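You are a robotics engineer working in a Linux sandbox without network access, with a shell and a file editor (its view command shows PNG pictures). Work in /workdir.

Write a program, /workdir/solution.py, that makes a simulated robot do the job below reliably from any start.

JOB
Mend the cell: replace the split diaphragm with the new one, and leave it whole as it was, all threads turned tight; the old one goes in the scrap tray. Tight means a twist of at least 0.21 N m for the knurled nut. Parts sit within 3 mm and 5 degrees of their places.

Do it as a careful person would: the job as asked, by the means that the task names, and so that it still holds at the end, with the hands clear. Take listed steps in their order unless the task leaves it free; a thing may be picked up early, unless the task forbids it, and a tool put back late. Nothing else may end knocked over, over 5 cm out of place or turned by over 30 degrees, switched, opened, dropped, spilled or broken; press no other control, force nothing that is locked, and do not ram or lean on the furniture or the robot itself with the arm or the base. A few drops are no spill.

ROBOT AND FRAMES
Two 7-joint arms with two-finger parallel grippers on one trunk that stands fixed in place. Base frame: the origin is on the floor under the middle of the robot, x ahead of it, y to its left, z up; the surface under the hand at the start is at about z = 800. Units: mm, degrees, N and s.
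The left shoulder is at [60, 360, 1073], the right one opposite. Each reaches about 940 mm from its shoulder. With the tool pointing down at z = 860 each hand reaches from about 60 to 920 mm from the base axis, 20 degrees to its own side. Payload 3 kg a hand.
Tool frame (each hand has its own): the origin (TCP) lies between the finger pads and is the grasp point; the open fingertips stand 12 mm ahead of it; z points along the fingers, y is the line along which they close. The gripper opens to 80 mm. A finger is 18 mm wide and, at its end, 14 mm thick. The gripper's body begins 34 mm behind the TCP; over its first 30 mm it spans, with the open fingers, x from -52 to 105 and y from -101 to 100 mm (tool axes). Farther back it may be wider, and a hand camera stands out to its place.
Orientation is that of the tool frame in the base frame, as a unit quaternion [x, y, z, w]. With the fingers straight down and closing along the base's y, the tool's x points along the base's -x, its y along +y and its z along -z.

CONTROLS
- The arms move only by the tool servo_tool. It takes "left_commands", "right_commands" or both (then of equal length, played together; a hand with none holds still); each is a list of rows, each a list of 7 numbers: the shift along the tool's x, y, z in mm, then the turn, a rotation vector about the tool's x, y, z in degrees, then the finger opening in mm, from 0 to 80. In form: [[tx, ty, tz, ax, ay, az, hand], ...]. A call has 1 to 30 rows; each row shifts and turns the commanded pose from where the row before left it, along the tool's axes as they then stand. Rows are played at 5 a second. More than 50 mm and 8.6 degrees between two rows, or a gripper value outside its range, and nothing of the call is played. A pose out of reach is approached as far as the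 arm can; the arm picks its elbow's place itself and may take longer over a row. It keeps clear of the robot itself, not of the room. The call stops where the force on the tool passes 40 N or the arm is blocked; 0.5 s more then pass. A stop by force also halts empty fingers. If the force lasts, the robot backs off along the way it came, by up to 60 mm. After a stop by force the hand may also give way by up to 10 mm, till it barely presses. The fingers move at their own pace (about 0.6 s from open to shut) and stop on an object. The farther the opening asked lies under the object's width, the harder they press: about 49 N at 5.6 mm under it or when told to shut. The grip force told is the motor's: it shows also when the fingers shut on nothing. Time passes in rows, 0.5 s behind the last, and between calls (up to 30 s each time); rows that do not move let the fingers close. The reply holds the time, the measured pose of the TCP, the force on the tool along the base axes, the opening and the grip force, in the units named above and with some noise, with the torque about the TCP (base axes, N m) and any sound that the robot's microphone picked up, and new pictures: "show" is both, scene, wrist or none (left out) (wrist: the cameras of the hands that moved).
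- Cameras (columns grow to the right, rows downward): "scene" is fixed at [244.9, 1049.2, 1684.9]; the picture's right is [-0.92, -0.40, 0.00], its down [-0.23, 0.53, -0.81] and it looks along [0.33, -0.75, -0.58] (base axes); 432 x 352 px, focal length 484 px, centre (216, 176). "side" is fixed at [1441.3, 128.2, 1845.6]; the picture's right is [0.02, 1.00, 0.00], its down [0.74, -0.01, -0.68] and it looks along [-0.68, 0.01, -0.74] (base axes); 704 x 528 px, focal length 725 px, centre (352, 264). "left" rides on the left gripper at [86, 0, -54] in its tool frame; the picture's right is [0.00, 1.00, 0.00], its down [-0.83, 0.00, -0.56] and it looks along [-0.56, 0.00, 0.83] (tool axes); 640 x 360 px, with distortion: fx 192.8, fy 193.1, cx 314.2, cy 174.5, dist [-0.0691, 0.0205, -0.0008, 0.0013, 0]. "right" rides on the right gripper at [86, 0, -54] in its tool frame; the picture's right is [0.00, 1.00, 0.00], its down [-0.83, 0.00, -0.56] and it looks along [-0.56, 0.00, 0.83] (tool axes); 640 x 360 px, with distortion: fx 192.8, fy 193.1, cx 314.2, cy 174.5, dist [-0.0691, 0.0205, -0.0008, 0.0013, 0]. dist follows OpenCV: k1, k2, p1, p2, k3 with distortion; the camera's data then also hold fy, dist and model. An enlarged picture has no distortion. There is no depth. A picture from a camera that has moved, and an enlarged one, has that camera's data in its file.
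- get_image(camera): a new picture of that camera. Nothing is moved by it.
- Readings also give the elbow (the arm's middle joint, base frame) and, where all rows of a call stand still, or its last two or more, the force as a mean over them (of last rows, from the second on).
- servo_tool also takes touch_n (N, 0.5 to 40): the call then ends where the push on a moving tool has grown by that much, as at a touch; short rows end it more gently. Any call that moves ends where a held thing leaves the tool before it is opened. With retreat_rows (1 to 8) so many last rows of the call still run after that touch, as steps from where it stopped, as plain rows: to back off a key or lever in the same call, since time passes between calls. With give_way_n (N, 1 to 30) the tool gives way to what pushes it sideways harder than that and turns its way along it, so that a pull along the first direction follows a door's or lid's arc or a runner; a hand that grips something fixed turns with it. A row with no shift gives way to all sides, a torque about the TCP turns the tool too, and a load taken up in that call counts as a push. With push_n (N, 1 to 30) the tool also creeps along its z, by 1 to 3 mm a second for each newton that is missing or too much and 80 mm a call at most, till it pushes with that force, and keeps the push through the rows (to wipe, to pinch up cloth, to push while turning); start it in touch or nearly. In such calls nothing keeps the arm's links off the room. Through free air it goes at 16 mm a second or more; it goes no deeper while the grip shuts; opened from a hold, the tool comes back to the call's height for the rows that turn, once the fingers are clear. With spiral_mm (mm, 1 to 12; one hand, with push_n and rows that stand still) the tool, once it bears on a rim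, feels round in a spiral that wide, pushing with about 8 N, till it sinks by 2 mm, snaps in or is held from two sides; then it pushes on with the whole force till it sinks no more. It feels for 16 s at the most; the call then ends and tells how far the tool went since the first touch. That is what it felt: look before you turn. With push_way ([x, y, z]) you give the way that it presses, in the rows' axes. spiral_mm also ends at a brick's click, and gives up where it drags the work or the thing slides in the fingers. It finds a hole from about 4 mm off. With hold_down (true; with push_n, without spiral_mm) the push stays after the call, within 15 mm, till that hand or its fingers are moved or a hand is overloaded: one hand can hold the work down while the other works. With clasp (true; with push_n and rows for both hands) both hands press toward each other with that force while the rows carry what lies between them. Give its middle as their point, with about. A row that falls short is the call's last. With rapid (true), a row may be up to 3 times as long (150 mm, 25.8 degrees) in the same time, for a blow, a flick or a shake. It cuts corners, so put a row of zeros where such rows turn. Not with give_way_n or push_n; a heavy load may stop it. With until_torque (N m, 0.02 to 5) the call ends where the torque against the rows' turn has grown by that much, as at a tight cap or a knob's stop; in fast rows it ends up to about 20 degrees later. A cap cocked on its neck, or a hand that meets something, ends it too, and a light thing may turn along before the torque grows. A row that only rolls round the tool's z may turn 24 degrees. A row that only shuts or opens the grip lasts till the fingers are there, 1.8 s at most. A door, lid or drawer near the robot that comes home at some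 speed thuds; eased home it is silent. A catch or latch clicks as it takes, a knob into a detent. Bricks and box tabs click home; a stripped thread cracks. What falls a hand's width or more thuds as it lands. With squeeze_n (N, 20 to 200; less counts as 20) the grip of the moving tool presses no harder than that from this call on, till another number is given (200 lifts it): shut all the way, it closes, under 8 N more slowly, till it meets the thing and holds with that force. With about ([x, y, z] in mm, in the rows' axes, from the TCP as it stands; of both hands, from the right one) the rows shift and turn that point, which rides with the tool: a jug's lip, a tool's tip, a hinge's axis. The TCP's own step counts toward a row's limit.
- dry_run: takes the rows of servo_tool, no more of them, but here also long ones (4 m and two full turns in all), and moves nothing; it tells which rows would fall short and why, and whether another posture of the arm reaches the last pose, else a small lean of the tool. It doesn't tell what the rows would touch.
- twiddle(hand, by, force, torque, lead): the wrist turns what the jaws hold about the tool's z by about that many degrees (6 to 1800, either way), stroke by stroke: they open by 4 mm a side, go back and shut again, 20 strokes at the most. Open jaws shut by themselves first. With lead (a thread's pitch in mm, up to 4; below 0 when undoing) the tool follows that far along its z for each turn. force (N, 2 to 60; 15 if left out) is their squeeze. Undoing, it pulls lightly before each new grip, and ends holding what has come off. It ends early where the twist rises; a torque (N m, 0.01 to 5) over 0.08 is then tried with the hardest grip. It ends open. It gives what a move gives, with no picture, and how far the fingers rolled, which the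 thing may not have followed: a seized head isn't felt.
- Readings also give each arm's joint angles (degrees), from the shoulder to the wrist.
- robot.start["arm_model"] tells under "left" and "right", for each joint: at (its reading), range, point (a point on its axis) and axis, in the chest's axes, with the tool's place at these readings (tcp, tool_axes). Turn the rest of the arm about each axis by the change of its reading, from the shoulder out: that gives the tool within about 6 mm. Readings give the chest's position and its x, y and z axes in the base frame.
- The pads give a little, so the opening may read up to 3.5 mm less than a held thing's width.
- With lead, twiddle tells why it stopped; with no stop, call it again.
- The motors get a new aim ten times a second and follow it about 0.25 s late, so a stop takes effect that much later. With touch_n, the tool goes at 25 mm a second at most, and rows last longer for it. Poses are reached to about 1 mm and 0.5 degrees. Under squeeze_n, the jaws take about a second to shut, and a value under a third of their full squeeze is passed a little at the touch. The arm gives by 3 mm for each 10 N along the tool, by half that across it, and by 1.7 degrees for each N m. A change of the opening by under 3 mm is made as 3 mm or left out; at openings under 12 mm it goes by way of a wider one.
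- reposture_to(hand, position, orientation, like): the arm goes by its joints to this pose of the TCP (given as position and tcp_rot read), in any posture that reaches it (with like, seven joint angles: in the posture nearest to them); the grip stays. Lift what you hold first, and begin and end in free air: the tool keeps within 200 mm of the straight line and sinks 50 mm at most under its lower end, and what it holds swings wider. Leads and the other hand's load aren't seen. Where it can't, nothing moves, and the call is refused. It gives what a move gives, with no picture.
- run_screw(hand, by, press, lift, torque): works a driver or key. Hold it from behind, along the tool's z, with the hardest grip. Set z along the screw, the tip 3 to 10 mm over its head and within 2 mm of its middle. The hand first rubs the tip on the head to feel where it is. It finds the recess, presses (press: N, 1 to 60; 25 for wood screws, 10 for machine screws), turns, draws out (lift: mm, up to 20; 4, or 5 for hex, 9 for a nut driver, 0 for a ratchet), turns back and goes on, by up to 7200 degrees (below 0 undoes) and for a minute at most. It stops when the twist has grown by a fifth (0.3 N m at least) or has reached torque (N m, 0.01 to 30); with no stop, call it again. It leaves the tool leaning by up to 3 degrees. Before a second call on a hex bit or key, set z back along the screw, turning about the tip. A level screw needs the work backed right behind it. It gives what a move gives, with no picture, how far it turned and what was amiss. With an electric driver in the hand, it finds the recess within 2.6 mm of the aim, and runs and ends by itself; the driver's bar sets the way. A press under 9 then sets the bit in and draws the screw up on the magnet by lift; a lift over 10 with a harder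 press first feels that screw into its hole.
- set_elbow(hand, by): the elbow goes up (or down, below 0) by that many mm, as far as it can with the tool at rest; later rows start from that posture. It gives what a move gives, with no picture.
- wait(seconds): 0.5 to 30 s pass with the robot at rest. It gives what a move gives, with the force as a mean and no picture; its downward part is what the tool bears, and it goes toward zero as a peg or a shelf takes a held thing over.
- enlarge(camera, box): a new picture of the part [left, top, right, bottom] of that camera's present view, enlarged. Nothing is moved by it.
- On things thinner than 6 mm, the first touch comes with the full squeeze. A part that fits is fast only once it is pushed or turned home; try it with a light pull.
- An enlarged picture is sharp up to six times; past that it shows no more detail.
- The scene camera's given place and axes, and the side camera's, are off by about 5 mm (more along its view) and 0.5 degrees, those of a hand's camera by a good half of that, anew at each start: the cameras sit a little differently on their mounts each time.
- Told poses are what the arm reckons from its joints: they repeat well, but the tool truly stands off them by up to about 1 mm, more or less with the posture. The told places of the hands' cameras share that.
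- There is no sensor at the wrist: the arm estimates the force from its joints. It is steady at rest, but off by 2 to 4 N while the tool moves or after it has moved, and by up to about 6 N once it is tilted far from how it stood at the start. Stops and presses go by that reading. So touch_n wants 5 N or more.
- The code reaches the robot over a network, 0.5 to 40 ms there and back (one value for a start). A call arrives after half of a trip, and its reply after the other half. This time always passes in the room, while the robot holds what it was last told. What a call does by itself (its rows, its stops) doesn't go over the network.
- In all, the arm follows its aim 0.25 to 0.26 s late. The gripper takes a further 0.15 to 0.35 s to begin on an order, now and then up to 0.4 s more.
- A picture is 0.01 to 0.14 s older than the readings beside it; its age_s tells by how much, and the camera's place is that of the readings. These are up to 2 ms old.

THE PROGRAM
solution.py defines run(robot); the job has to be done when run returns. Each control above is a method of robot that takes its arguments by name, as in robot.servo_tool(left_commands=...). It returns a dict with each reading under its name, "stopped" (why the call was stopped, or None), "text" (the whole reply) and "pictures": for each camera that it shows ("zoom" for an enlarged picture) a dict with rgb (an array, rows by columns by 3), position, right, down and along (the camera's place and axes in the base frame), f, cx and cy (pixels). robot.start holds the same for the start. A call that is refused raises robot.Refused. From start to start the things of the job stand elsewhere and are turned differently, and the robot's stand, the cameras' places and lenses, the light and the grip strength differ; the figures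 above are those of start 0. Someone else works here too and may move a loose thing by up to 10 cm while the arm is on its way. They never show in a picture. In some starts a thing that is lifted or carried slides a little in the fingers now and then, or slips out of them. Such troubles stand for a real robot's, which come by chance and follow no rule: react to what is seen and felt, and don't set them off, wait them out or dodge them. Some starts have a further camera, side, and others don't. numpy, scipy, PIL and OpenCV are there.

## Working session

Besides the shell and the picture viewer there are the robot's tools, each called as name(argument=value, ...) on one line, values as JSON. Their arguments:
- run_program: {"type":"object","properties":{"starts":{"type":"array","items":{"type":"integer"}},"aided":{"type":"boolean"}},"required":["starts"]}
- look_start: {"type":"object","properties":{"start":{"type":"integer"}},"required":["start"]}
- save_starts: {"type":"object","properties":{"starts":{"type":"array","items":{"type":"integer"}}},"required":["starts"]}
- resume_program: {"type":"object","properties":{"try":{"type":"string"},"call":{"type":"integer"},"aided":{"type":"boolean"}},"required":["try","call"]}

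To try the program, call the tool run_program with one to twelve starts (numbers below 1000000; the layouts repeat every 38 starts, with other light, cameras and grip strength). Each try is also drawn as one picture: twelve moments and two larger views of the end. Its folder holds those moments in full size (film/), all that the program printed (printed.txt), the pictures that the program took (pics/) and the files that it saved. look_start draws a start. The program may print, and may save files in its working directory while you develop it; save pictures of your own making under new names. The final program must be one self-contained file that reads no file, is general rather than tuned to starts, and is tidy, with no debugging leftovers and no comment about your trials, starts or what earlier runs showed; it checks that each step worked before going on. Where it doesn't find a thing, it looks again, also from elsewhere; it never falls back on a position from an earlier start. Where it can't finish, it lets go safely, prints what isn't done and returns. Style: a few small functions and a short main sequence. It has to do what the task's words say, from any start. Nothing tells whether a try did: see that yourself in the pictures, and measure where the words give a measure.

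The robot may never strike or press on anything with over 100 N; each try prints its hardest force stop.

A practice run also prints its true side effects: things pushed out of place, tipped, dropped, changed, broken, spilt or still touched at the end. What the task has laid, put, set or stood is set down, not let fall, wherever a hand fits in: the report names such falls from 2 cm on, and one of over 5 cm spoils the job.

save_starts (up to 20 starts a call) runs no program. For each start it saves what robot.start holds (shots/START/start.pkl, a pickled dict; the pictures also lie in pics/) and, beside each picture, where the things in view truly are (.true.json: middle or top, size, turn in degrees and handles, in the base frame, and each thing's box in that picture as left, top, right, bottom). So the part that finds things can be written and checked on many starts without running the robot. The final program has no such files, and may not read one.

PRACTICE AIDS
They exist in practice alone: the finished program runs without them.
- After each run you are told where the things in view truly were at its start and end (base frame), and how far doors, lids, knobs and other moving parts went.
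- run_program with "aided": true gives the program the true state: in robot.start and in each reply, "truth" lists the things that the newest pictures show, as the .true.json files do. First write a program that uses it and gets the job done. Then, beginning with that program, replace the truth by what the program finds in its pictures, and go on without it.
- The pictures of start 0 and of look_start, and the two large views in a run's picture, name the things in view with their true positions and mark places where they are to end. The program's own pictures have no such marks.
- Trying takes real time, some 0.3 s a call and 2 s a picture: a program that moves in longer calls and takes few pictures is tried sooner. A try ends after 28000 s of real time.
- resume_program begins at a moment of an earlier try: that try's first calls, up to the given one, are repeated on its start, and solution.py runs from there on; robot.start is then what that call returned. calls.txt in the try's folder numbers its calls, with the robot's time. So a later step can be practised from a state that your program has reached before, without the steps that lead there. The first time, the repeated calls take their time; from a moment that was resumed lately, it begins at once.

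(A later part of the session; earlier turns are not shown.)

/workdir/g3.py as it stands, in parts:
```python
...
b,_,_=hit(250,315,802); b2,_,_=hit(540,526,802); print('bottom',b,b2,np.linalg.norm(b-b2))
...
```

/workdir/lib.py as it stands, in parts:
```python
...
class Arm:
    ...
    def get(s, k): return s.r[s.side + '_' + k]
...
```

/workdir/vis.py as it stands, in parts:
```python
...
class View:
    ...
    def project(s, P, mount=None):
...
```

View /workdir/start0/pics/000_scene.png

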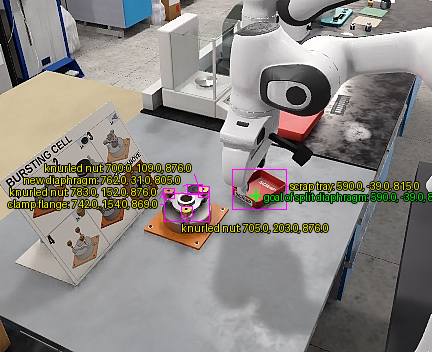

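```bash
cd /workdir && cat summ2.py; python3 - <<'E'
import pickle,glob,numpy as np
from PIL import Image
ims=[]
for s in (0,1,2,4,5,6,7,8,9):
    D=pickle.load(open('runs/009_start%d/views.pkl'%s,'rb'))
    ims.append(D['survey']['pic']['rgb'])
Image.fromarray(np.vstack([np.hstack(ims[i:i+3]) for i in (0,3,6)])).save('pics/a.png')
print(D['survey']['pic'].keys()); print(D['start'].keys())
for t in D['survey']['truth']: print(t)
E
```

```text
import pickle,json,glob,numpy as np
for s in range(38):
    d=pickle.load(open(f'shots/{s}/start.pkl','rb'))
    T={}
    for f in glob.glob(f'shots/{s}/pics/*.true.json'):
        for t in json.load(open(f))['things']:
            if 'centre' in t: T[(t['name'],tuple(t['centre']))]=t
    sh={h:np.array(d['arm_model'][h]['point'][0]) for h in ('left','right')}
    out=[]
    for n in ('knurled nut','split diaphragm','new diaphragm','scrap tray'):
        P=[np.array(k[1]) for k in T if k[0]==n]
        if P: out.append((n[:5],[int(max(np.linalg.norm((p-sh[h])[:2]) for p in P)) for h in sh]))
    print(s,sh['left'],sh['right'],d['chest position'],out)
dict_keys(['position', 'right', 'down', 'along', 'f', 'cx', 'cy', 'fy', 'dist', 'model', 'age_s', 'rgb'])
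dict_keys(['stopped', 'text', 'time_s', 'left_position', 'left_tcp_rot', 'left_contact_force', 'left_ft_torque', 'left_opening', 'left_gripper_force', 'left_joint angles', 'left_elbow', 'right_position', 'right_tcp_rot', 'right_contact_force', 'right_ft_torque', 'right_opening', 'right_gripper_force', 'right_joint angles', 'right_elbow', 'chest position', 'chest axes', 'truth', 'arm_model'])
{'name': 'new diaphragm', 'centre': [784.0, -139.0, 805.0], 'size': [54.0, 54.0, 11.0], 'yaw': 30.0, 'tilt': 0, 'foot_top_z': [800.0, 811.0]}
{'name': 'clamp flange', 'centre': [763.0, 44.0, 869.0], 'size': [121.0, 108.0, 21.0], 'yaw': -93.0, 'tilt': 0, 'foot_top_z': [858.0, 879.0]}
{'name': 'knurled nut', 'centre': [804.0, 42.0, 876.0], 'size': [28.0, 27.0, 20.0], 'yaw': -93.0, 'tilt': 0, 'foot_top_z': [866.0, 886.0]}
{'name': 'knurled nut', 'centre': [720.0, -1.0, 876.0], 'size': [28.0, 27.0, 20.0], 'yaw': -93.0, 'tilt': 0, 'foot_top_z': [866.0, 886.0]}
{'name': 'knurled nut', 'centre': [725.0, 93.0, 876.0], 'size': [28.0, 27.0, 20.0], 'yaw': -93.0, 'tilt': 0, 'foot_top_z': [866.0, 886.0]}
{'name': 'split diaphragm', 'centre': [750.0, 45.0, 852.0], 'size': [54.0, 54.0, 11.0], 'yaw': -93.0, 'tilt': 0, 'foot_top_z': [847.0, 858.0]}
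{'name': 'scrap tray', 'top': [712.0, -284.0, 803.0], 'size': [86.0, 106.0], 'yaw': -93.0}
{'name': 'scrap tray', 'centre': [712.0, -284.0, 815.0], 'size': [110.0, 130.0, 30.0], 'yaw': -93.0, 'tilt': 0, 'foot_top_z': [800.0, 830.0]}
```

View /workdir/pics/a.png

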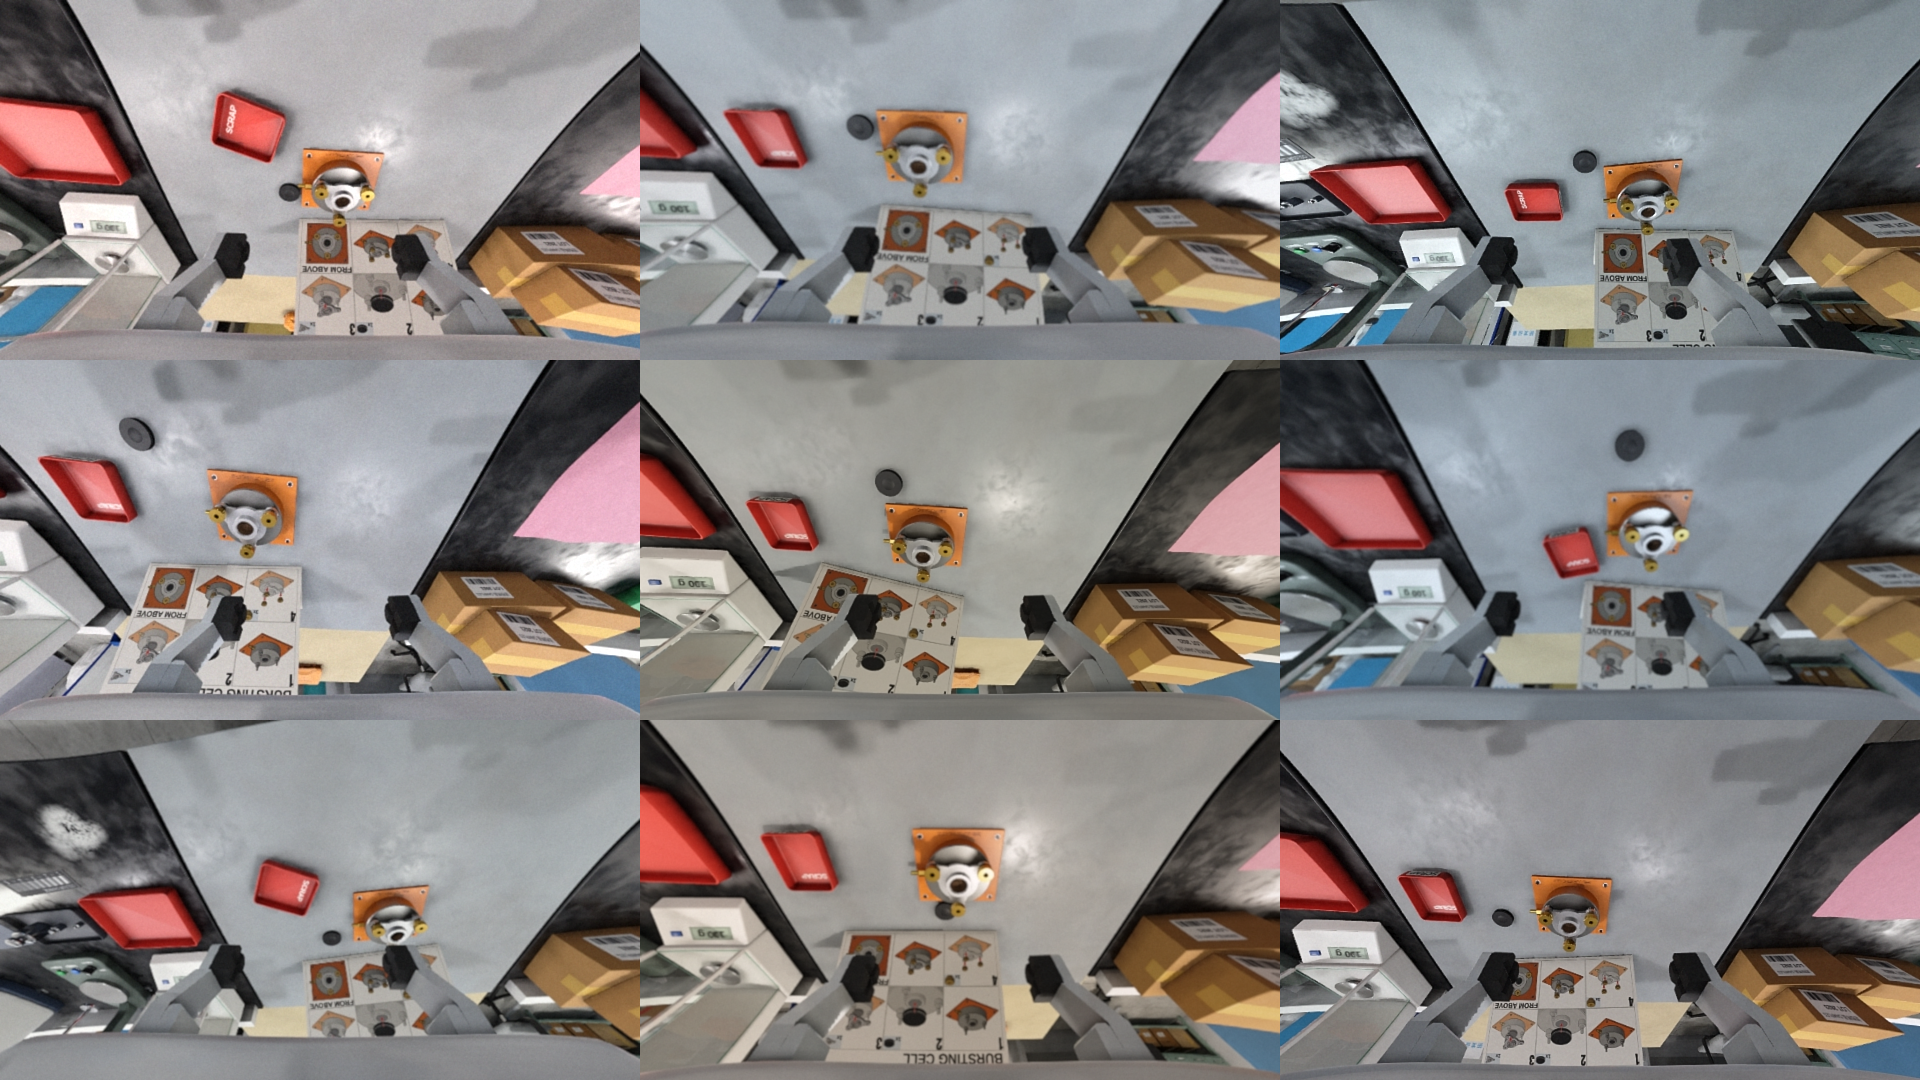

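```bash
cd /workdir && python3 - <<'E'
import pickle,json,glob,numpy as np
L={}
for s in range(38):
    d=pickle.load(open(f'shots/{s}/start.pkl','rb'))
    T={}
    for f in glob.glob(f'shots/{s}/pics/*.true.json'):
        for t in json.load(open(f))['things']:
            if 'centre' in t: T[(t['name'],tuple(t['centre']))]=t
    o={}
    for k,t in T.items(): o.setdefault(k[0],[]).append(t)
    L[s]=o
    def f(n): 
        return ' '.join('(%d,%d;%d)'%(*t['centre'][:2],t['yaw']) for t in o.get(n,[])[:1])
    N=np.array([t['centre'] for t in o.get('knurled nut',[])])
    print(s,'cell',f('split diaphragm') or (N.mean(0)[:2].round(),len(N)),'new',f('new diaphragm'),'tray',f('scrap tray'),'leaf',f('leaflet'),[k for k in o if k not in('split diaphragm','new diaphragm','scrap tray','leaflet','knurled nut','clamp flange')], 'L',np.round(d['left_position']),'R',np.round(d['right_position']), np.round(d['chest position']), 'side' in d['pictures'])
E
cat runs/010_start10/printed.txt | tail -40
```

```text
0 cell (729,155;-93) new (762,31;168) tray (590,-39;157) leaf  [] L [ 487.  331. 1142.] R [ 647. -141. 1137.] [  -0.   -0. 1073.] True
1 cell (648,34;-92) new (594,-94;33) tray (614,-295;-92) leaf (927,103;-96) [] L [ 604.  244. 1131.] R [ 653. -242. 1109.] [   0.    0. 1073.] True
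2 cell (758,223;-83) new (672,82;119) tray (787,-46;-178) leaf  [] L [ 493.  290. 1077.] R [ 514. -110. 1155.] [   0.   -0. 1073.] True
3 cell (655,29;-93) new (616,-128;7) tray (616,-299;-93) leaf  [] L [ 552.  244. 1093.] R [ 580. -328. 1170.] [  -0.    0. 1073.] True
4 cell (642,-31;-96) new (484,-223;147) tray (587,-357;-96) leaf  [] L [ 501.  130. 1118.] R [ 485. -289. 1147.] [   0.   -0. 1073.] True
5 cell (717,37;-94) new (581,-31;121) tray (675,-291;-94) leaf  [] L [ 547.  208. 1151.] R [ 561. -236. 1148.] [   0.   -0. 1073.] True
6 cell (684,224;-88) new (512,168;-77) tray (759,50;-75) leaf  [] L [ 470.  318. 1168.] R [ 587.  -19. 1137.] [   0.   -0. 1073.] True
7 cell (782,293;-83) new (864,149;16) tray (692,34;-20) leaf  [] L [ 464.  440. 1094.] R [ 578. -117. 1141.] [  -0.   -0. 1073.] True
8 cell (641,111;-90) new (760,81;66) tray (620,-219;-90) leaf (926,10;-90) ['retest tray', 'lab balance tare button', 'balance pan'] L [ 610.  276. 1099.] R [ 629. -272. 1073.] [   0.   -0. 1073.] True
9 cell (750,45;-93) new (784,-139;30) tray (712,-284;-93) leaf  [] L [ 584.  184. 1170.] R [ 578. -311. 1152.] [  -0.    0. 1073.] True
10 cell (650,66;-87) new (767,-14;-69) tray (646,-264;-87) leaf  [] L [ 493.  246. 1112.] R [ 642. -260. 1124.] [   0.   -0. 1073.] True
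11 cell (727,103;-89) new (674,-46;84) tray (716,-227;-89) leaf  ['retest tray'] L [ 582.  243. 1113.] R [ 644. -260. 1140.] [  -0.    0. 1073.] True
12 cell (632,66;-87) new (667,-98;60) tray (506,-115;64) leaf (832,136;-87) [] L [ 499.  265. 1126.] R [ 569. -173. 1103.] [   0.   -0. 1073.] True
13 cell (698,103;-91) new (828,-98;167) tray (579,-166;-179) leaf  [] L [ 545.  324. 1074.] R [ 502. -192. 1147.] [  -0.   -0. 1073.] True
14 cell (650,249;-85) new (512,-9;-49) tray (723,47;-6) leaf  ['retest tray'] L [ 490.  387. 1074.] R [ 531.  -99. 1080.] [  -0.    0. 1073.] True
15 cell (623,88;-89) new (537,-83;-33) tray (609,-242;-89) leaf  [] L [ 582.  274. 1178.] R [ 484. -184. 1120.] [  -0.    0. 1073.] True
16 cell (662,141;-93) new (520,196;127) tray (664,-71;37) leaf  [] L [ 483.  263. 1161.] R [ 625. -154. 1108.] [   0.    0. 1073.] True
17 cell (766,269;-85) new (792,136;148) tray (668,-7;10) leaf  ['retest tray'] L [ 517.  383. 1149.] R [ 690. -112. 1122.] [   0.   -0. 1073.] True
18 cell (683,150;-85) new (712,19;-177) tray (680,-114;65) leaf  [] L [ 486.  320. 1135.] R [ 522. -119. 1146.] [  -0.    0. 1073.] True
19 cell (712,160;-89) new (806,-14;27) tray (663,-60;159) leaf  ['retest tray'] L [ 587.  288. 1176.] R [ 527. -164. 1093.] [   0.   -0. 1073.] True
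20 cell (array([748., 233.]), 3) new (683,108;130) tray (813,44;-6) leaf  ['retest tray'] L [ 541.  398. 1102.] R [ 667. -125. 1082.] [   0.   -0. 1073.] True
21 cell (673,75;-90) new (490,70;50) tray (698,-143;-118) leaf (955,177;-94) [] L [ 559.  232. 1074.] R [ 570. -161. 1164.] [  -0.    0. 1073.] True
22 cell (643,77;-92) new (505,-74;134) tray (671,-132;-163) leaf  [] L [ 592.  345. 1157.] R [ 617. -234. 1164.] [  -0.    0. 1073.] True
23 cell (623,225;-85) new (691,99;112) tray (529,-51;7) leaf  ['retest tray'] L [ 509.  377. 1100.] R [ 645. -109. 1110.] [   0.    0. 1073.] True
24 cell (782,234;-87) new (685,56;-45) tray  leaf  [] L [ 490.  352. 1149.] R [ 408.  -45. 1071.] [  -0.    0. 1073.] True
25 cell (690,175;-92) new (541,-110;-116) tray (687,-49;54) leaf (937,161;-102) [] L [ 568.  314. 1091.] R [ 545. -171. 1169.] [  -0.   -0. 1073.] True
26 cell (642,128;-83) new (488,191;128) tray (660,-202;-83) leaf  [] L [ 495.  298. 1170.] R [ 585. -188. 1146.] [  -0.   -0. 1073.] True
27 cell (733,67;-88) new (820,-61;1) tray (726,-263;-88) leaf  [] L [ 530.  235. 1088.] R [ 525. -212. 1139.] [   0.    0. 1073.] True
28 cell (722,76;-96) new (572,106;30) tray (743,-157;1) leaf  [] L [ 545.  302. 1175.] R [ 651. -164. 1113.] [   0.    0. 1073.] True
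29 cell (753,174;-91) new (719,19;24) tray (727,-155;-91) leaf  [] L [ 435.  311. 1132.] R [ 514. -182. 1143.] [   0.   -0. 1073.] True
30 cell (725,82;-96) new (607,58;33) tray (668,-244;-96) leaf  [] L [ 537.  305. 1116.] R [ 506. -163. 1138.] [   0.    0. 1073.] True
31 cell (627,-21;-95) new (681,-168;151) tray (525,-289;-90) leaf  [] L [ 584.  107. 1148.] R [ 527. -368. 1151.] [  -0.   -0. 1073.] True
32 cell (742,110;-86) new (834,-62;-133) tray (664,-132;-34) leaf  [] L [ 633.  246. 1110.] R [ 550. -207. 1070.] [  -0.    0. 1073.] True
33 cell (648,60;-90) new (767,153;-7) tray (626,-270;-90) leaf  [] L [ 571.  319. 1130.] R [ 607. -166. 1165.] [   0.    0. 1073.] True
34 cell (649,214;-89) new (468,223;172) tray (563,-83;-141) leaf  ['retest tray', 'lab balance tare button'] L [ 515.  450. 1079.] R [ 637. -139. 1094.] [   0.    0. 1073.] True
35 cell (668,164;-93) new (660,34;-101) tray (541,-75;101) leaf  [] L [ 452.  327. 1176.] R [ 497. -147. 1133.] [  -0.   -0. 1073.] True
36 cell (658,10;-85) new (774,56;-55) tray (622,-165;-159) leaf  [] L [ 623.  242. 1154.] R [ 517. -171. 1172.] [  -0.   -0. 1073.] True
37 cell (732,-3;-96) new (604,-85;-174) tray (704,-287;12) leaf  [] L [ 641.  254. 1115.] R [ 516. -334. 1168.] [   0.    0. 1073.] True
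7 rise 3.4 [621.1 112.  897.4] [-1.1, 0.1, 0.8] [17.5, 24.0, 6.7, 113.1, -3.9, 43.1, 89.4] 147.6
lift t=148.7 [621.2 111.8 912.9] rot [ 0.   0.  62.8] F [-1.1, 0.3, -1.1] T [0.07, -0.08, -0.05] open 26.1 48.1 stop None
    knurled nut [639.0, 260.0, 810.0] 0.0 0 [800.0, 820.0]
    knurled nut [625.0, 18.0, 876.0] -87.0 0 [866.0, 886.0]
    knurled nut [621.0, 112.0, 902.0] 63.0 0 [892.0, 912.0]
down t=154.7 [570.7 259.6 820.6] rot [ 0.1  0.2 -0.7] F [-1.6, 0.9, 1.3] T [-0.05, -0.15, 0.03] open 26.1 48.1 stop stopped in row 6 (left hand): the force on the tool changed by as much as was asked; the commanded pose now lies on the row's line, as far along as the tool got
    knurled nut [639.0, 260.0, 810.0] 0.0 0 [800.0, 820.0]
    knurled nut [625.0, 18.0, 876.0] -87.0 0 [866.0, 886.0]
    knurled nut [571.0, 260.0, 810.0] -1.0 0 [800.0, 820.0]
at nut t=163.4 [625.2  17.7 892.3] rot [ -0.   -0.1 126.6] F [-1.4, -1.3, 1.3] T [0.19, -0.05, 0.03] open 38.1 0.0 stop None
[-13.3, 46.7, 53.4, 98.8, -43.8, 57.7, -176.9]
0 rise 1.0 [625.5  18.8 893.3] [-0.7, 1.5, -5.4] [27.6, 31.3, 3.9, 101.6, -2.8, 47.2, 87.7] 167.3
1 rise 1.0 [625.1  18.3 893.2] [-6.0, 0.9, -4.0] [27.1, 31.4, 4.6, 101.4, -3.2, 47.4, 88.2] 174.9
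2 rise 0.8 [625.3  18.3 893.4] [-5.6, -0.8, -2.5] [27.2, 31.4, 4.4, 101.3, -3.2, 47.7, 88.1] 182.7
3 rise 1.2 [625.1  18.4 893.1] [-1.0, -0.7, -4.1] [26.8, 31.4, 4.9, 101.5, -3.3, 47.4, 88.0] 190.0
4 rise 1.0 [625.4  18.3 893.6] [-1.3, 1.6, -4.6] [27.1, 31.3, 4.6, 101.5, -3.3, 47.3, 88.0] 197.6
5 rise 0.9 [625.4  18.6 893.3] [-1.9, -1.5, -5.4] [25.6, 31.4, 6.2, 101.5, -4.5, 47.4, 88.8] 205.5
6 rise 0.8 [625.2  18.4 893.9] [-1.6, 1.1, -5.1] [25.3, 31.3, 6.5, 101.6, -4.5, 47.3, 88.7] 213.2
7 rise 3.6 [625.5  18.  897.8] [-2.7, 1.0, 0.5] [25.7, 31.0, 6.1, 101.4, -4.4, 47.7, 88.7] 220.8
lift t=221.9 [625.7  18.2 913. ] rot [ 0.  -0.1 54.8] F [-0.5, -0.9, -0.9] T [0.14, 0.05, -0.07] open 26.1 48.3 stop None
    knurled nut [639.0, 260.0, 810.0] 0.0 0 [800.0, 820.0]
    knurled nut [626.0, 18.0, 902.0] 55.0 3 [891.0, 913.0]
    knurled nut [571.0, 260.0, 810.0] -1.0 0 [800.0, 820.0]
down t=228.1 [500.5 259.7 821.6] rot [-0.1  0.1 -0.7] F [-0.9, 1.1, 2.0] T [-0.09, 0.03, 0.05] open 26.1 47.7 stop stopped in row 6 (left hand): the force on the tool changed by as much as was asked; the commanded pose now lies on the row's line, as far along as the tool got
    knurled nut [639.0, 260.0, 810.0] 0.0 0 [800.0, 820.0]
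    knurled nut [499.0, 260.0, 810.0] 0.0 0 [800.0, 820.0]
    knurled nut [571.0, 260.0, 810.0] -1.0 0 [800.0, 820.0]
flange touch t=236.1 [649.8  65.7 878.1] rot [0.2 0.  0.3] F [-1.4, 1.3, 1.3] T [-0.12, -0.11, 0.06] open 60.2 0.1 stop stopped in row 8 (left hand): the force on the tool changed by as much as was asked; the commanded pose now lies on the row's line, as far along as the tool got
grip t=238.4 [649.7  65.8 879.1] rot [ 0.2 -0.1  0.3] F [-1.4, 1.6, 1.0] T [-0.04, -0.12, 0.07] open 47.5 47.6 stop None
lift t=240.8 [649.   65.9 909.4] rot [ 0.2 -0.1  0.3] F [-0.9, 0.9, -1.4] T [0.02, -0.05, -0.1] open 47.5 48.0 stop None
    clamp flange [663.0, 66.0, 899.0] -87.0 0 [888.0, 909.0]
    split diaphragm [650.0, 66.0, 852.0] -87.0 0 [847.0, 858.0]
down t=245.9 [620.5 379.9 821.1] rot [ 0.1 -0.1  0.3] F [-0.9, 1.2, 1.0] T [-0.03, -0.01, 0.07] open 47.5 47.8 stop stopped in row 7 (left hand): the force on the tool changed by as much as was asked; the commanded pose now lies on the row's line, as far along as the tool got
    clamp flange [634.0, 381.0, 810.0] -87.0 0 [800.0, 821.0]
old t=253.7 [650.6  66.5 861. ] rot [ 0.1 -0.1  0.3] F [-1.8, 1.0, 1.4] T [-0.03, -0.1, 0.03] open 68.5 0.0 stop None
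grip t=255.4 [650.6  66.5 861. ] rot [ 0.1 -0.1  0.3] F [-2.0, 1.1, 1.3] T [-0.04, -0.11, 0.02] open 53.1 23.4 stop None
lift t=258.1 [650.6  66.2 875.8] rot [ 0.1 -0.1  0.3] F [-0.7, 0.3, 1.1] T [0.01, 0.0, 0.05] open 53.1 23.9 stop None
    split diaphragm [650.0, 66.0, 867.0] -87.0 1 [862.0, 873.0]
down t=263.8 [500.3  19.7 814. ] rot [ 0.1 -0.1  0.3] F [-2.1, -0.8, 2.5] T [0.12, -0.1, 0.09] open 53.1 22.9 stop stopped in row 7 (left hand): the force on the tool changed by as much as was asked; the commanded pose now lies on the row's line, as far along as the tool got
    split diaphragm [501.0, 21.0, 805.0] -87.0 0 [800.0, 811.0]
```

```bash
cd /workdir && python3 - <<'E'
import pickle,numpy as np
np.set_printoptions(suppress=True, precision=3, linewidth=200)
D=pickle.load(open('runs/009_start9/views.pkl','rb'))
for k in ('high','high_z','c0'):
    print(k,{a:(b if a!='rgb' else b.shape) for a,b in D[k]['pic'].items()})
for h in ('left','right'):
    m=D['start']['arm_model'][h]; print(h,m['range'],m['point'][0],m['at'])
d=pickle.load(open('shots/9/start.pkl','rb')); print(d['pictures'].keys(), {a:b for a,b in d['pictures']['right'].items() if a!='rgb'})
print(D['survey']['read']['text'])
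E
ls runs/010_start10 runs/010_start10/pics | head -40; cat g2.py g3.py; cat runs/010_start10/calls.txt | head -8
```

```text
high {'position': array([ 644.3,   43.2, 1094.5]), 'right': array([0.   , 1.   , 0.001]), 'down': array([ 0.827, -0.001,  0.562]), 'along': array([ 0.562,  0.001, -0.827]), 'f': 192.8, 'cx': 314.2, 'cy': 174.5, 'fy': 193.1, 'dist': array([-0.069,  0.021, -0.001,  0.001,  0.   ]), 'model': 'radial', 'age_s': 0.043, 'rgb': (360, 640, 3)}
high_z {'position': array([ 644.2,   43.3, 1094.7]), 'right': array([-0.   ,  1.   ,  0.001]), 'down': array([ 0.827, -0.001,  0.562]), 'along': array([ 0.562,  0.001, -0.827]), 'f': 475.7, 'cx': 318.8, 'cy': 216.4, 'age_s': 0.027, 'rgb': (358, 640, 3)}
c0 {'position': array([ 687.8,  -29.6, 1015. ]), 'right': array([-0.867,  0.499, -0.002]), 'down': array([0.41 , 0.715, 0.566]), 'along': array([ 0.283,  0.49 , -0.824]), 'f': 405.4, 'cx': 319.3, 'cy': 207.7, 'age_s': 0.04, 'rgb': (358, 640, 3)}
left [[-164.0, 164.0], [-99.0, 99.0], [-164.0, 164.0], [6.0, 174.0], [-164.0, 164.0], [-33.0, 179.0], [-209.0, 119.0]] [60.0, 360.0, 0.0] [13.48, -1.95, 4.97, 106.15, 0.16, 75.77, 18.42]
right [[-164.0, 164.0], [-99.0, 99.0], [-164.0, 164.0], [6.0, 174.0], [-164.0, 164.0], [-33.0, 179.0], [-209.0, 119.0]] [60.0, -360.0, 0.0] [3.56, -7.41, 1.74, 115.05, 0.23, 72.34, 5.27]
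dict_keys(['scene', 'right', 'left', 'side']) {'position': array([ 491.4, -311.8, 1206.5]), 'right': array([0.001, 1.   , 0.   ]), 'down': array([ 0.826, -0.001,  0.564]), 'along': array([ 0.564, -0.   , -0.826]), 'f': 192.8, 'cx': 314.2, 'cy': 174.5, 'fy': 193.1, 'dist': array([-0.069,  0.021, -0.001,  0.001,  0.   ]), 'model': 'radial', 'age_s': 0.033}
time_s: 2.9
left_position: [539.9, 100.7, 1129.8]
left_tcp_rot: [0.0, 1.0, 0.0, 0.0]
left_contact_force: [1.0, -0.3, 1.4]
left_ft_torque: [0.09, 0.18, 0.09]
left_opening: 80.0
left_gripper_force: 0.0
left_joint angles: [18.1, -2.5, 10.2, 112.7, 0.4, 69.8, 28.1]
left_elbow: [118.9, 324.8, 1392.0]
right_position: [479.8, -330.2, 1150.3]
right_tcp_rot: [0.0, 1.0, 0.0, 0.001]
right_contact_force: [0.6, 0.9, 4.4]
right_ft_torque: [0.07, -0.1, -0.01]
right_opening: 0.0
right_gripper_force: 28.7
right_joint angles: [3.1, -24.9, 0.9, 132.5, 0.4, 72.4, 3.8]
right_elbow: [2.0, -362.0, 1393.9]
left joints allow a turn about the tool's z of: [230.0, -90.0]
chest position: [-0.1, 0.1, 1073.1]
chest axes: [[1.0, 0.0, 0.0], [0.0, 1.0, 0.0], [0.0, 0.0, 1.0]]
runs/010_start10:
calls.txt
film
film.png
pics
printed.txt
solution.py
v_b0.png
v_b1.png
v_b2.png
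v_bare.png
v_c0.png
v_c1.png
v_c2.png
v_flange_grip.png
v_flange_held.png
v_flange_on.png
v_flange_parked.png
v_n0_held.png
v_n0_over.png
v_n0_parked.png
v_n1_held.png
v_n1_over.png
v_n1_parked.png
v_n2_held.png
v_n2_over.png
v_n2_parked.png
v_old_grip.png
v_old_held.png
v_old_on.png
v_old_parked.png
views.pkl

runs/010_start10/pics:
000_left.json
000_left.png
000_right.json
000_right.png
000_scene.json
000_scene.png
from vis import *
import pickle
from PIL import Image
from scipy.ndimage import maximum_filter
D=pickle.load(open('runs/010_start10/views.pkl','rb')); x=np.load('mount10.npy'); m=x[:6]; c=np.r_[x[6:8],0]; yaw=x[8]
V={k:View(D[k]['pic'],m) for k in D}
def strength(v,C):
    uv=v.project(C[:,:3]); t=v.project(C[:,:3]+.01*C[:,3:])-uv
    n=np.stack([t[:,1],-t[:,0]],-1)/np.linalg.norm(t,axis=1)[:,None]
    g=np.stack([uv+.7*n,uv-.7*n],1).astype(np.float32)
    p=cv2.remap(v.img,g[...,0],g[...,1],cv2.INTER_LINEAR,borderValue=(np.nan,)*3)
    s=np.linalg.norm(p[:,0]-p[:,1],axis=1)/(20+p.mean((1,2)))
    return s/(s+0.1)
def scan(keys,cs,rs,zs,name):
    S=np.array([[np.nanmean(np.concatenate([strength(V[k],ring(p+[0,0,z],r,90)) for k in keys for p in cs])) for r in rs] for z in zs])
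    pk=np.argwhere((S==maximum_filter(S,7))); pk=sorted(pk,key=lambda i:-S[tuple(i)])[:9]
    print(name,[('r%.2f z%.2f %.2f'%(rs[j],zs[i],S[i,j])) for i,j in pk])
scan(['c0','c1','c2','flange_on','flange_grip'],[c],np.arange(12,40,.2),np.arange(855,882,.25),'flange')
scan(['flange_on','flange_grip'],tri(c,yaw),np.arange(2,16,.2),np.arange(856,884,.25),'ears')
scan(['b0','b1','b2','bare'],[c],np.arange(12,28,.2),np.arange(835,860,.25),'boss')
scan(['b0','b1','b2','bare'],[c],np.arange(55,75,.25),np.arange(805,850,.5),'body')
scan(['b0','b1','b2','bare'],tri(c,yaw),np.arange(2,12,.2),np.arange(835,884,.25),'posts')
scan(['old_on','old_grip'],[c],np.arange(22,29,.1),np.arange(844,861,.2),'old')
P,rgb=V['c0'].flat(np.r_[c[:2],808],130,.4); P2,rgb2=V['c1'].flat(np.r_[c[:2],808],130,.4)
Image.fromarray(np.nan_to_num(np.hstack([rgb,rgb2])).astype(np.uint8)).save('pics/a.png')
from vis import *
import pickle,json,glob
from PIL import Image
c=json.load(open('runs/003_start10/pics/001_zoom.json'))
def hit(u,v,z):
    d=np.array(c['along'])+(u-c['cx'])/c['f']*np.array(c['right'])+(v-c['cy'])/c['f']*np.array(c['down'])
    p=np.array(c['position']); return p+d*(z-p[2])/d[2], p, d
b,_,_=hit(250,315,802); b2,_,_=hit(540,526,802); print('bottom',b,b2,np.linalg.norm(b-b2))
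_,p,d=hit(415,14,1065); e=(b-b2)/np.linalg.norm(b-b2); t=p+d*((b-p)@e)/(d@e); print('top',t,np.degrees(np.arctan2(np.linalg.norm((t-b)[:2]),t[2]-b[2])))
D=pickle.load(open('runs/010_start10/views.pkl','rb')); x=np.load('mount10.npy'); m=x[:6]
for k in ('n0_held','n0_over','n1_held','n1_over','n2_held','n2_over'):
    v=View(D[k]['pic'],m); p=D[k]['p']; R=Rot.from_quat(D[k]['q'])*Rot.from_quat([0,1,0,0])
    def model(x,v):
        Q=R*Rot.from_euler('xy',x[3:5],degrees=True); o=p+R.apply(x[:3])
        return np.vstack([ring(o,x[5],R=Q),ring(o,x[6],24,-80,80,R=Q),ring(o,x[7],24,100,260,R=Q),ring(o+Q.apply([0,0,-20]),x[8],24,120,240,R=Q)]),None
    for sg in ([3,3,3,.3,5,.01,.01,.01,1],[3,3,.01,.3,5,1,1,1,1]):
        xx,q,e,w=fit([v],model,[0,0,-.7 if k[1]!='2' else -1.2,0,0,4.22,13.6,13.6,8],sg,(2,1,.6,.4,.3)); print(k,xx,round(q,2))
im=[draw(v,model(xx,v)[0])]
cc=np.r_[x[6:8],879]
for k in ('flange_held','flange_parked'):
    v=View(D[k]['pic'],m); p=D[k]['p'].copy()
    if k=='flange_parked': p=np.array([620.5,380.5,821])
    def model(x,v):
        Q=Rot.from_euler('xyz',x[3:6],degrees=True); o=p+x[:3]
        ears=Q.apply(tri(np.array([0,0,-13.]),0))+o
        return np.vstack([ring(o,x[6],R=Q),ring(o,x[7],R=Q)]+[ring(e,x[8],24,R=Q) for e in ears]+[ring(e,x[9],24,120*i-100,120*i+100,R=Q) for i,e in enumerate(ears)]),None
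    xx,q,e,w=fit([v],model,[0,0,0,0,0,2.5,17.2,23.4,4.8,14],[3,3,3,3,3,5,1,1,1,1]); print(k,xx,round(q,2)); im.append(draw(v,model(xx,v)[0]))
Image.fromarray(np.vstack(im)).save('pics/a.png')
for f in sorted(glob.glob('runs/009_*/views.pkl')):
    D=pickle.load(open(f,'rb')); v=View(D['survey']['pic']); L=np.log(v.rgb+8); g=np.median(L[:150].reshape(-1,3),0)
    T={t['name']:t for t in D['survey']['truth'] if 'centre' in t}; out=[]
    c=np.mean([t['centre'] for t in D['survey']['truth'] if t['name']=='knurled nut'],0)
    for n,P in (('nut',ring(np.r_[T['knurled nut']['centre'][:2],886],9)),('new',ring(np.r_[T['new diaphragm']['centre'][:2],811],15)),('tray',ring(np.r_[T['scrap tray']['centre'][:2],803],30)),('plate',ring(np.r_[c[0]-75,c[1]+40,808],4))):
        uv=v.project(P[:,:3]).round().astype(int); l=np.median(L[uv[:,1],uv[:,0]],0)-g; out.append('%s a%.2f b%.2f l%.2f'%(n,l[0]-l[1],l[1]-l[2],l.mean()))
    print(np.exp(g).round(),out)
D=pickle.load(open('runs/010_start10/views.pkl','rb')); L=np.log(D['old_parked']['pic']['rgb']+8.)
for u,w in ((320,170),(360,160),(100,300)): l=L[w,u]; print(l[0]-l[1],l[1]-l[2],l.mean())
1 1.9 s servo_tool
2 4.4 s servo_tool
3 4.4 s enlarge
4 6.3 s servo_tool
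5 6.3 s enlarge
6 8.2 s servo_tool
7 8.2 s enlarge
8 10.5 s servo_tool
```

```bash
cd /workdir && python3 - <<'E'
import pickle,numpy as np
from PIL import Image
D=pickle.load(open('runs/010_start10/views.pkl','rb'))
ks=['n0_held','n0_parked','flange_on','flange_held','flange_parked','old_on','old_held','old_parked','bare']
ims=[np.array(Image.fromarray(D[k]['pic']['rgb']).resize((640,358))) for k in ks]
print([D[k]['pic']['rgb'].shape for k in ks])
Image.fromarray(np.vstack([np.hstack(ims[i:i+3]) for i in (0,3,6)])).save('pics/a.png')
E
```

```text
[(358, 640, 3), (358, 640, 3), (358, 640, 3), (358, 640, 3), (358, 640, 3), (358, 640, 3), (358, 640, 3), (358, 640, 3), (358, 640, 3)]
```

View /workdir/pics/a.png

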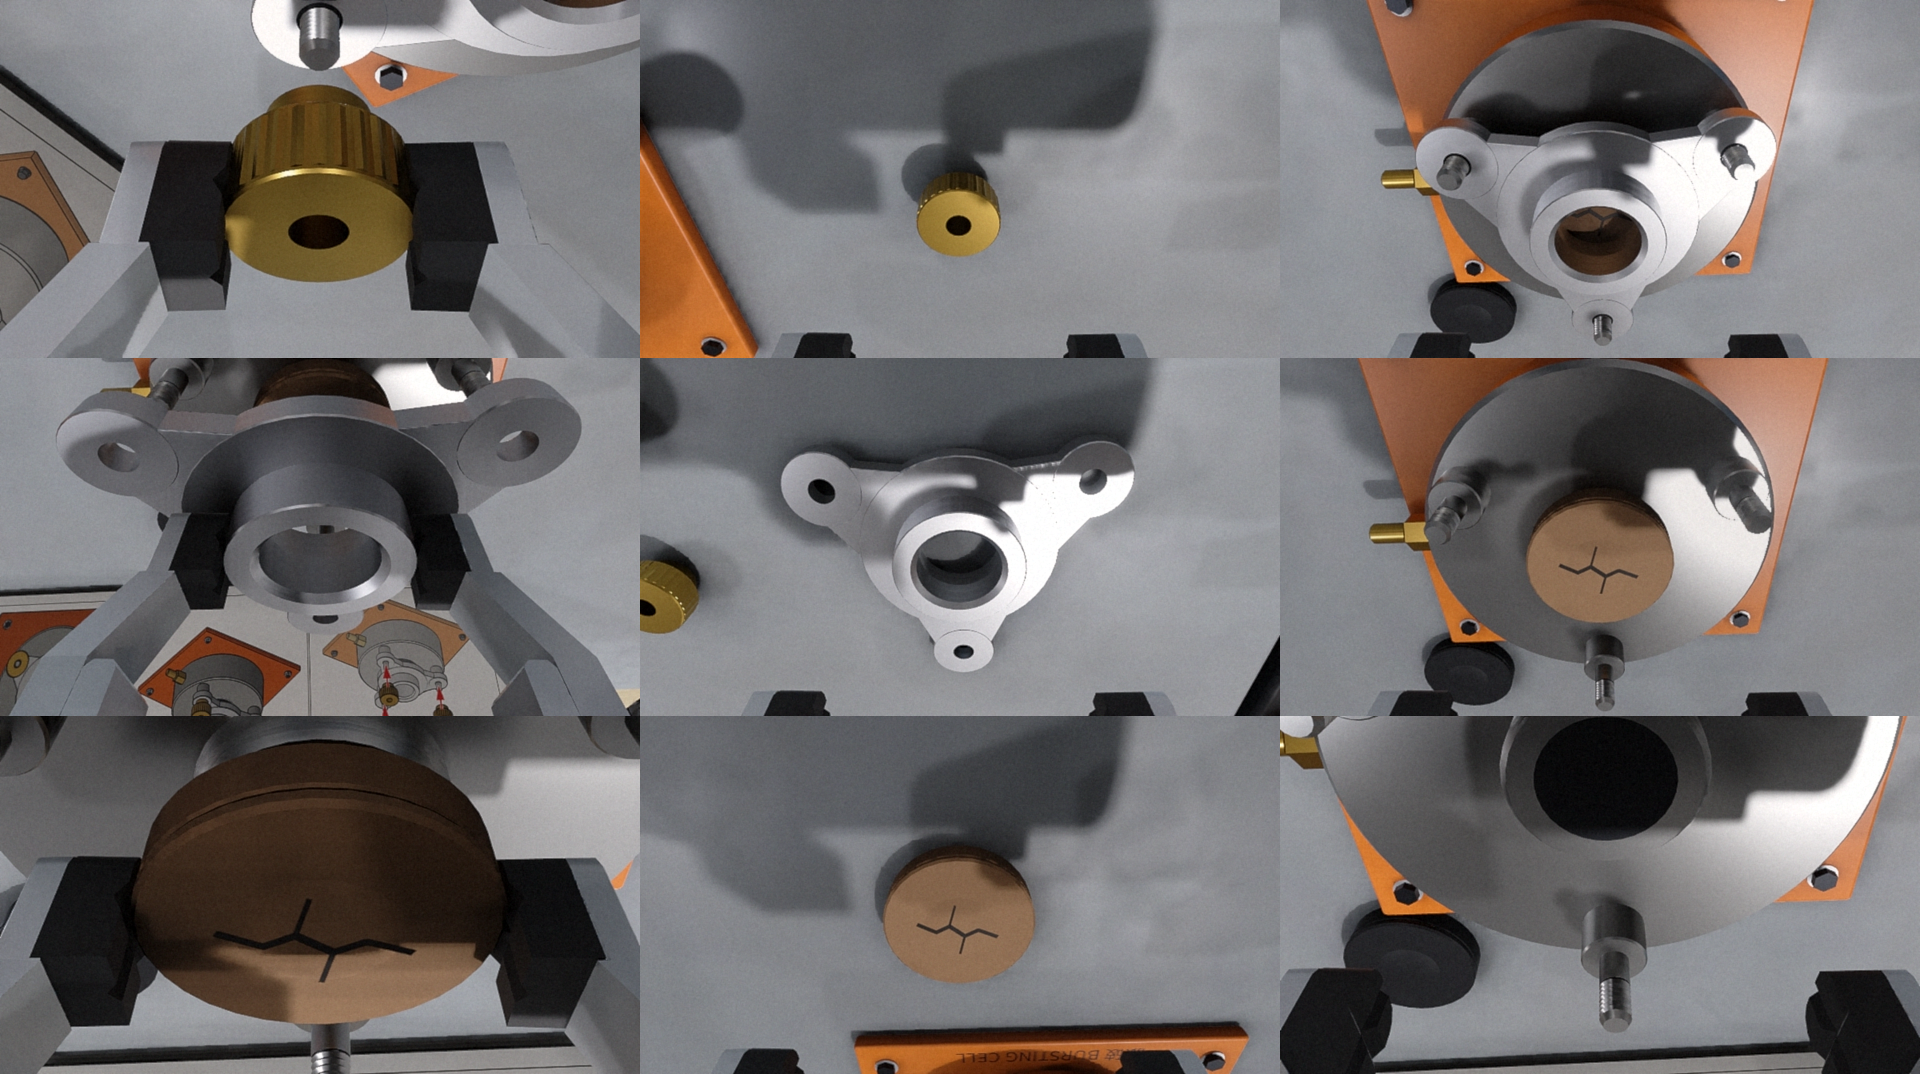

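```bash
cd /workdir && python3 - <<'E'
from vis import *
import pickle
from PIL import Image, ImageDraw
D=pickle.load(open('runs/010_start10/views.pkl','rb')); m=np.load('mount10.npy')[:6]
out=[]
E=pickle.load(open('runs/009_start0/views.pkl','rb'))
for v,p,q in ((View(D['flange_held']['pic'],m),D['flange_held']['p'],D['flange_held']['q']),(View(E['high']['pic']),E['high']['read']['left_position'],E['high']['read']['left_tcp_rot'])):
    R=Rot.from_quat(q)
    y,z=np.meshgrid(np.arange(-110,110,.25),np.arange(-40,20,.25))
    P=p+R.apply(np.stack([0*y+9,y,z],-1).reshape(-1,3)); uv=v.project(P).reshape(*y.shape,2).astype(np.float32)
    im=cv2.remap(np.asarray(v.pic['rgb']),uv[...,0],uv[...,1],cv2.INTER_CUBIC)
    im[::40,::4]=(255,0,0); im[::4,::40]=(255,0,0); out.append(im)
Image.fromarray(cv2.resize(np.vstack(out),None,fx=2,fy=2)).save('pics/a.png')
E
ls runs/*/pics/*zoom* | head -30
```

```text
runs/003_start10/pics/001_zoom.json
runs/003_start10/pics/001_zoom.png
runs/003_start10/pics/004_zoom.json
runs/003_start10/pics/004_zoom.png
runs/003_start10/pics/007_zoom.json
runs/003_start10/pics/007_zoom.png
runs/003_start10/pics/009_zoom.json
runs/003_start10/pics/009_zoom.png
runs/003_start10/pics/011_zoom.json
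runs/003_start10/pics/011_zoom.png
runs/004_start10/pics/002_zoom.json
runs/004_start10/pics/002_zoom.png
runs/004_start10/pics/003_zoom.json
runs/004_start10/pics/003_zoom.png
runs/004_start10/pics/004_zoom.json
runs/004_start10/pics/004_zoom.png
runs/004_start10/pics/005_zoom.json
runs/004_start10/pics/005_zoom.png
runs/004_start10/pics/009_zoom.json
runs/004_start10/pics/009_zoom.png
runs/004_start10/pics/012_zoom.json
runs/004_start10/pics/012_zoom.png
runs/004_start10/pics/015_zoom.json
runs/004_start10/pics/015_zoom.png
runs/005_start10/pics/016_zoom.json
runs/005_start10/pics/016_zoom.png
runs/005_start10/pics/020_zoom.json
runs/005_start10/pics/020_zoom.png
runs/005_start10/pics/023_zoom.json
runs/005_start10/pics/023_zoom.png
```

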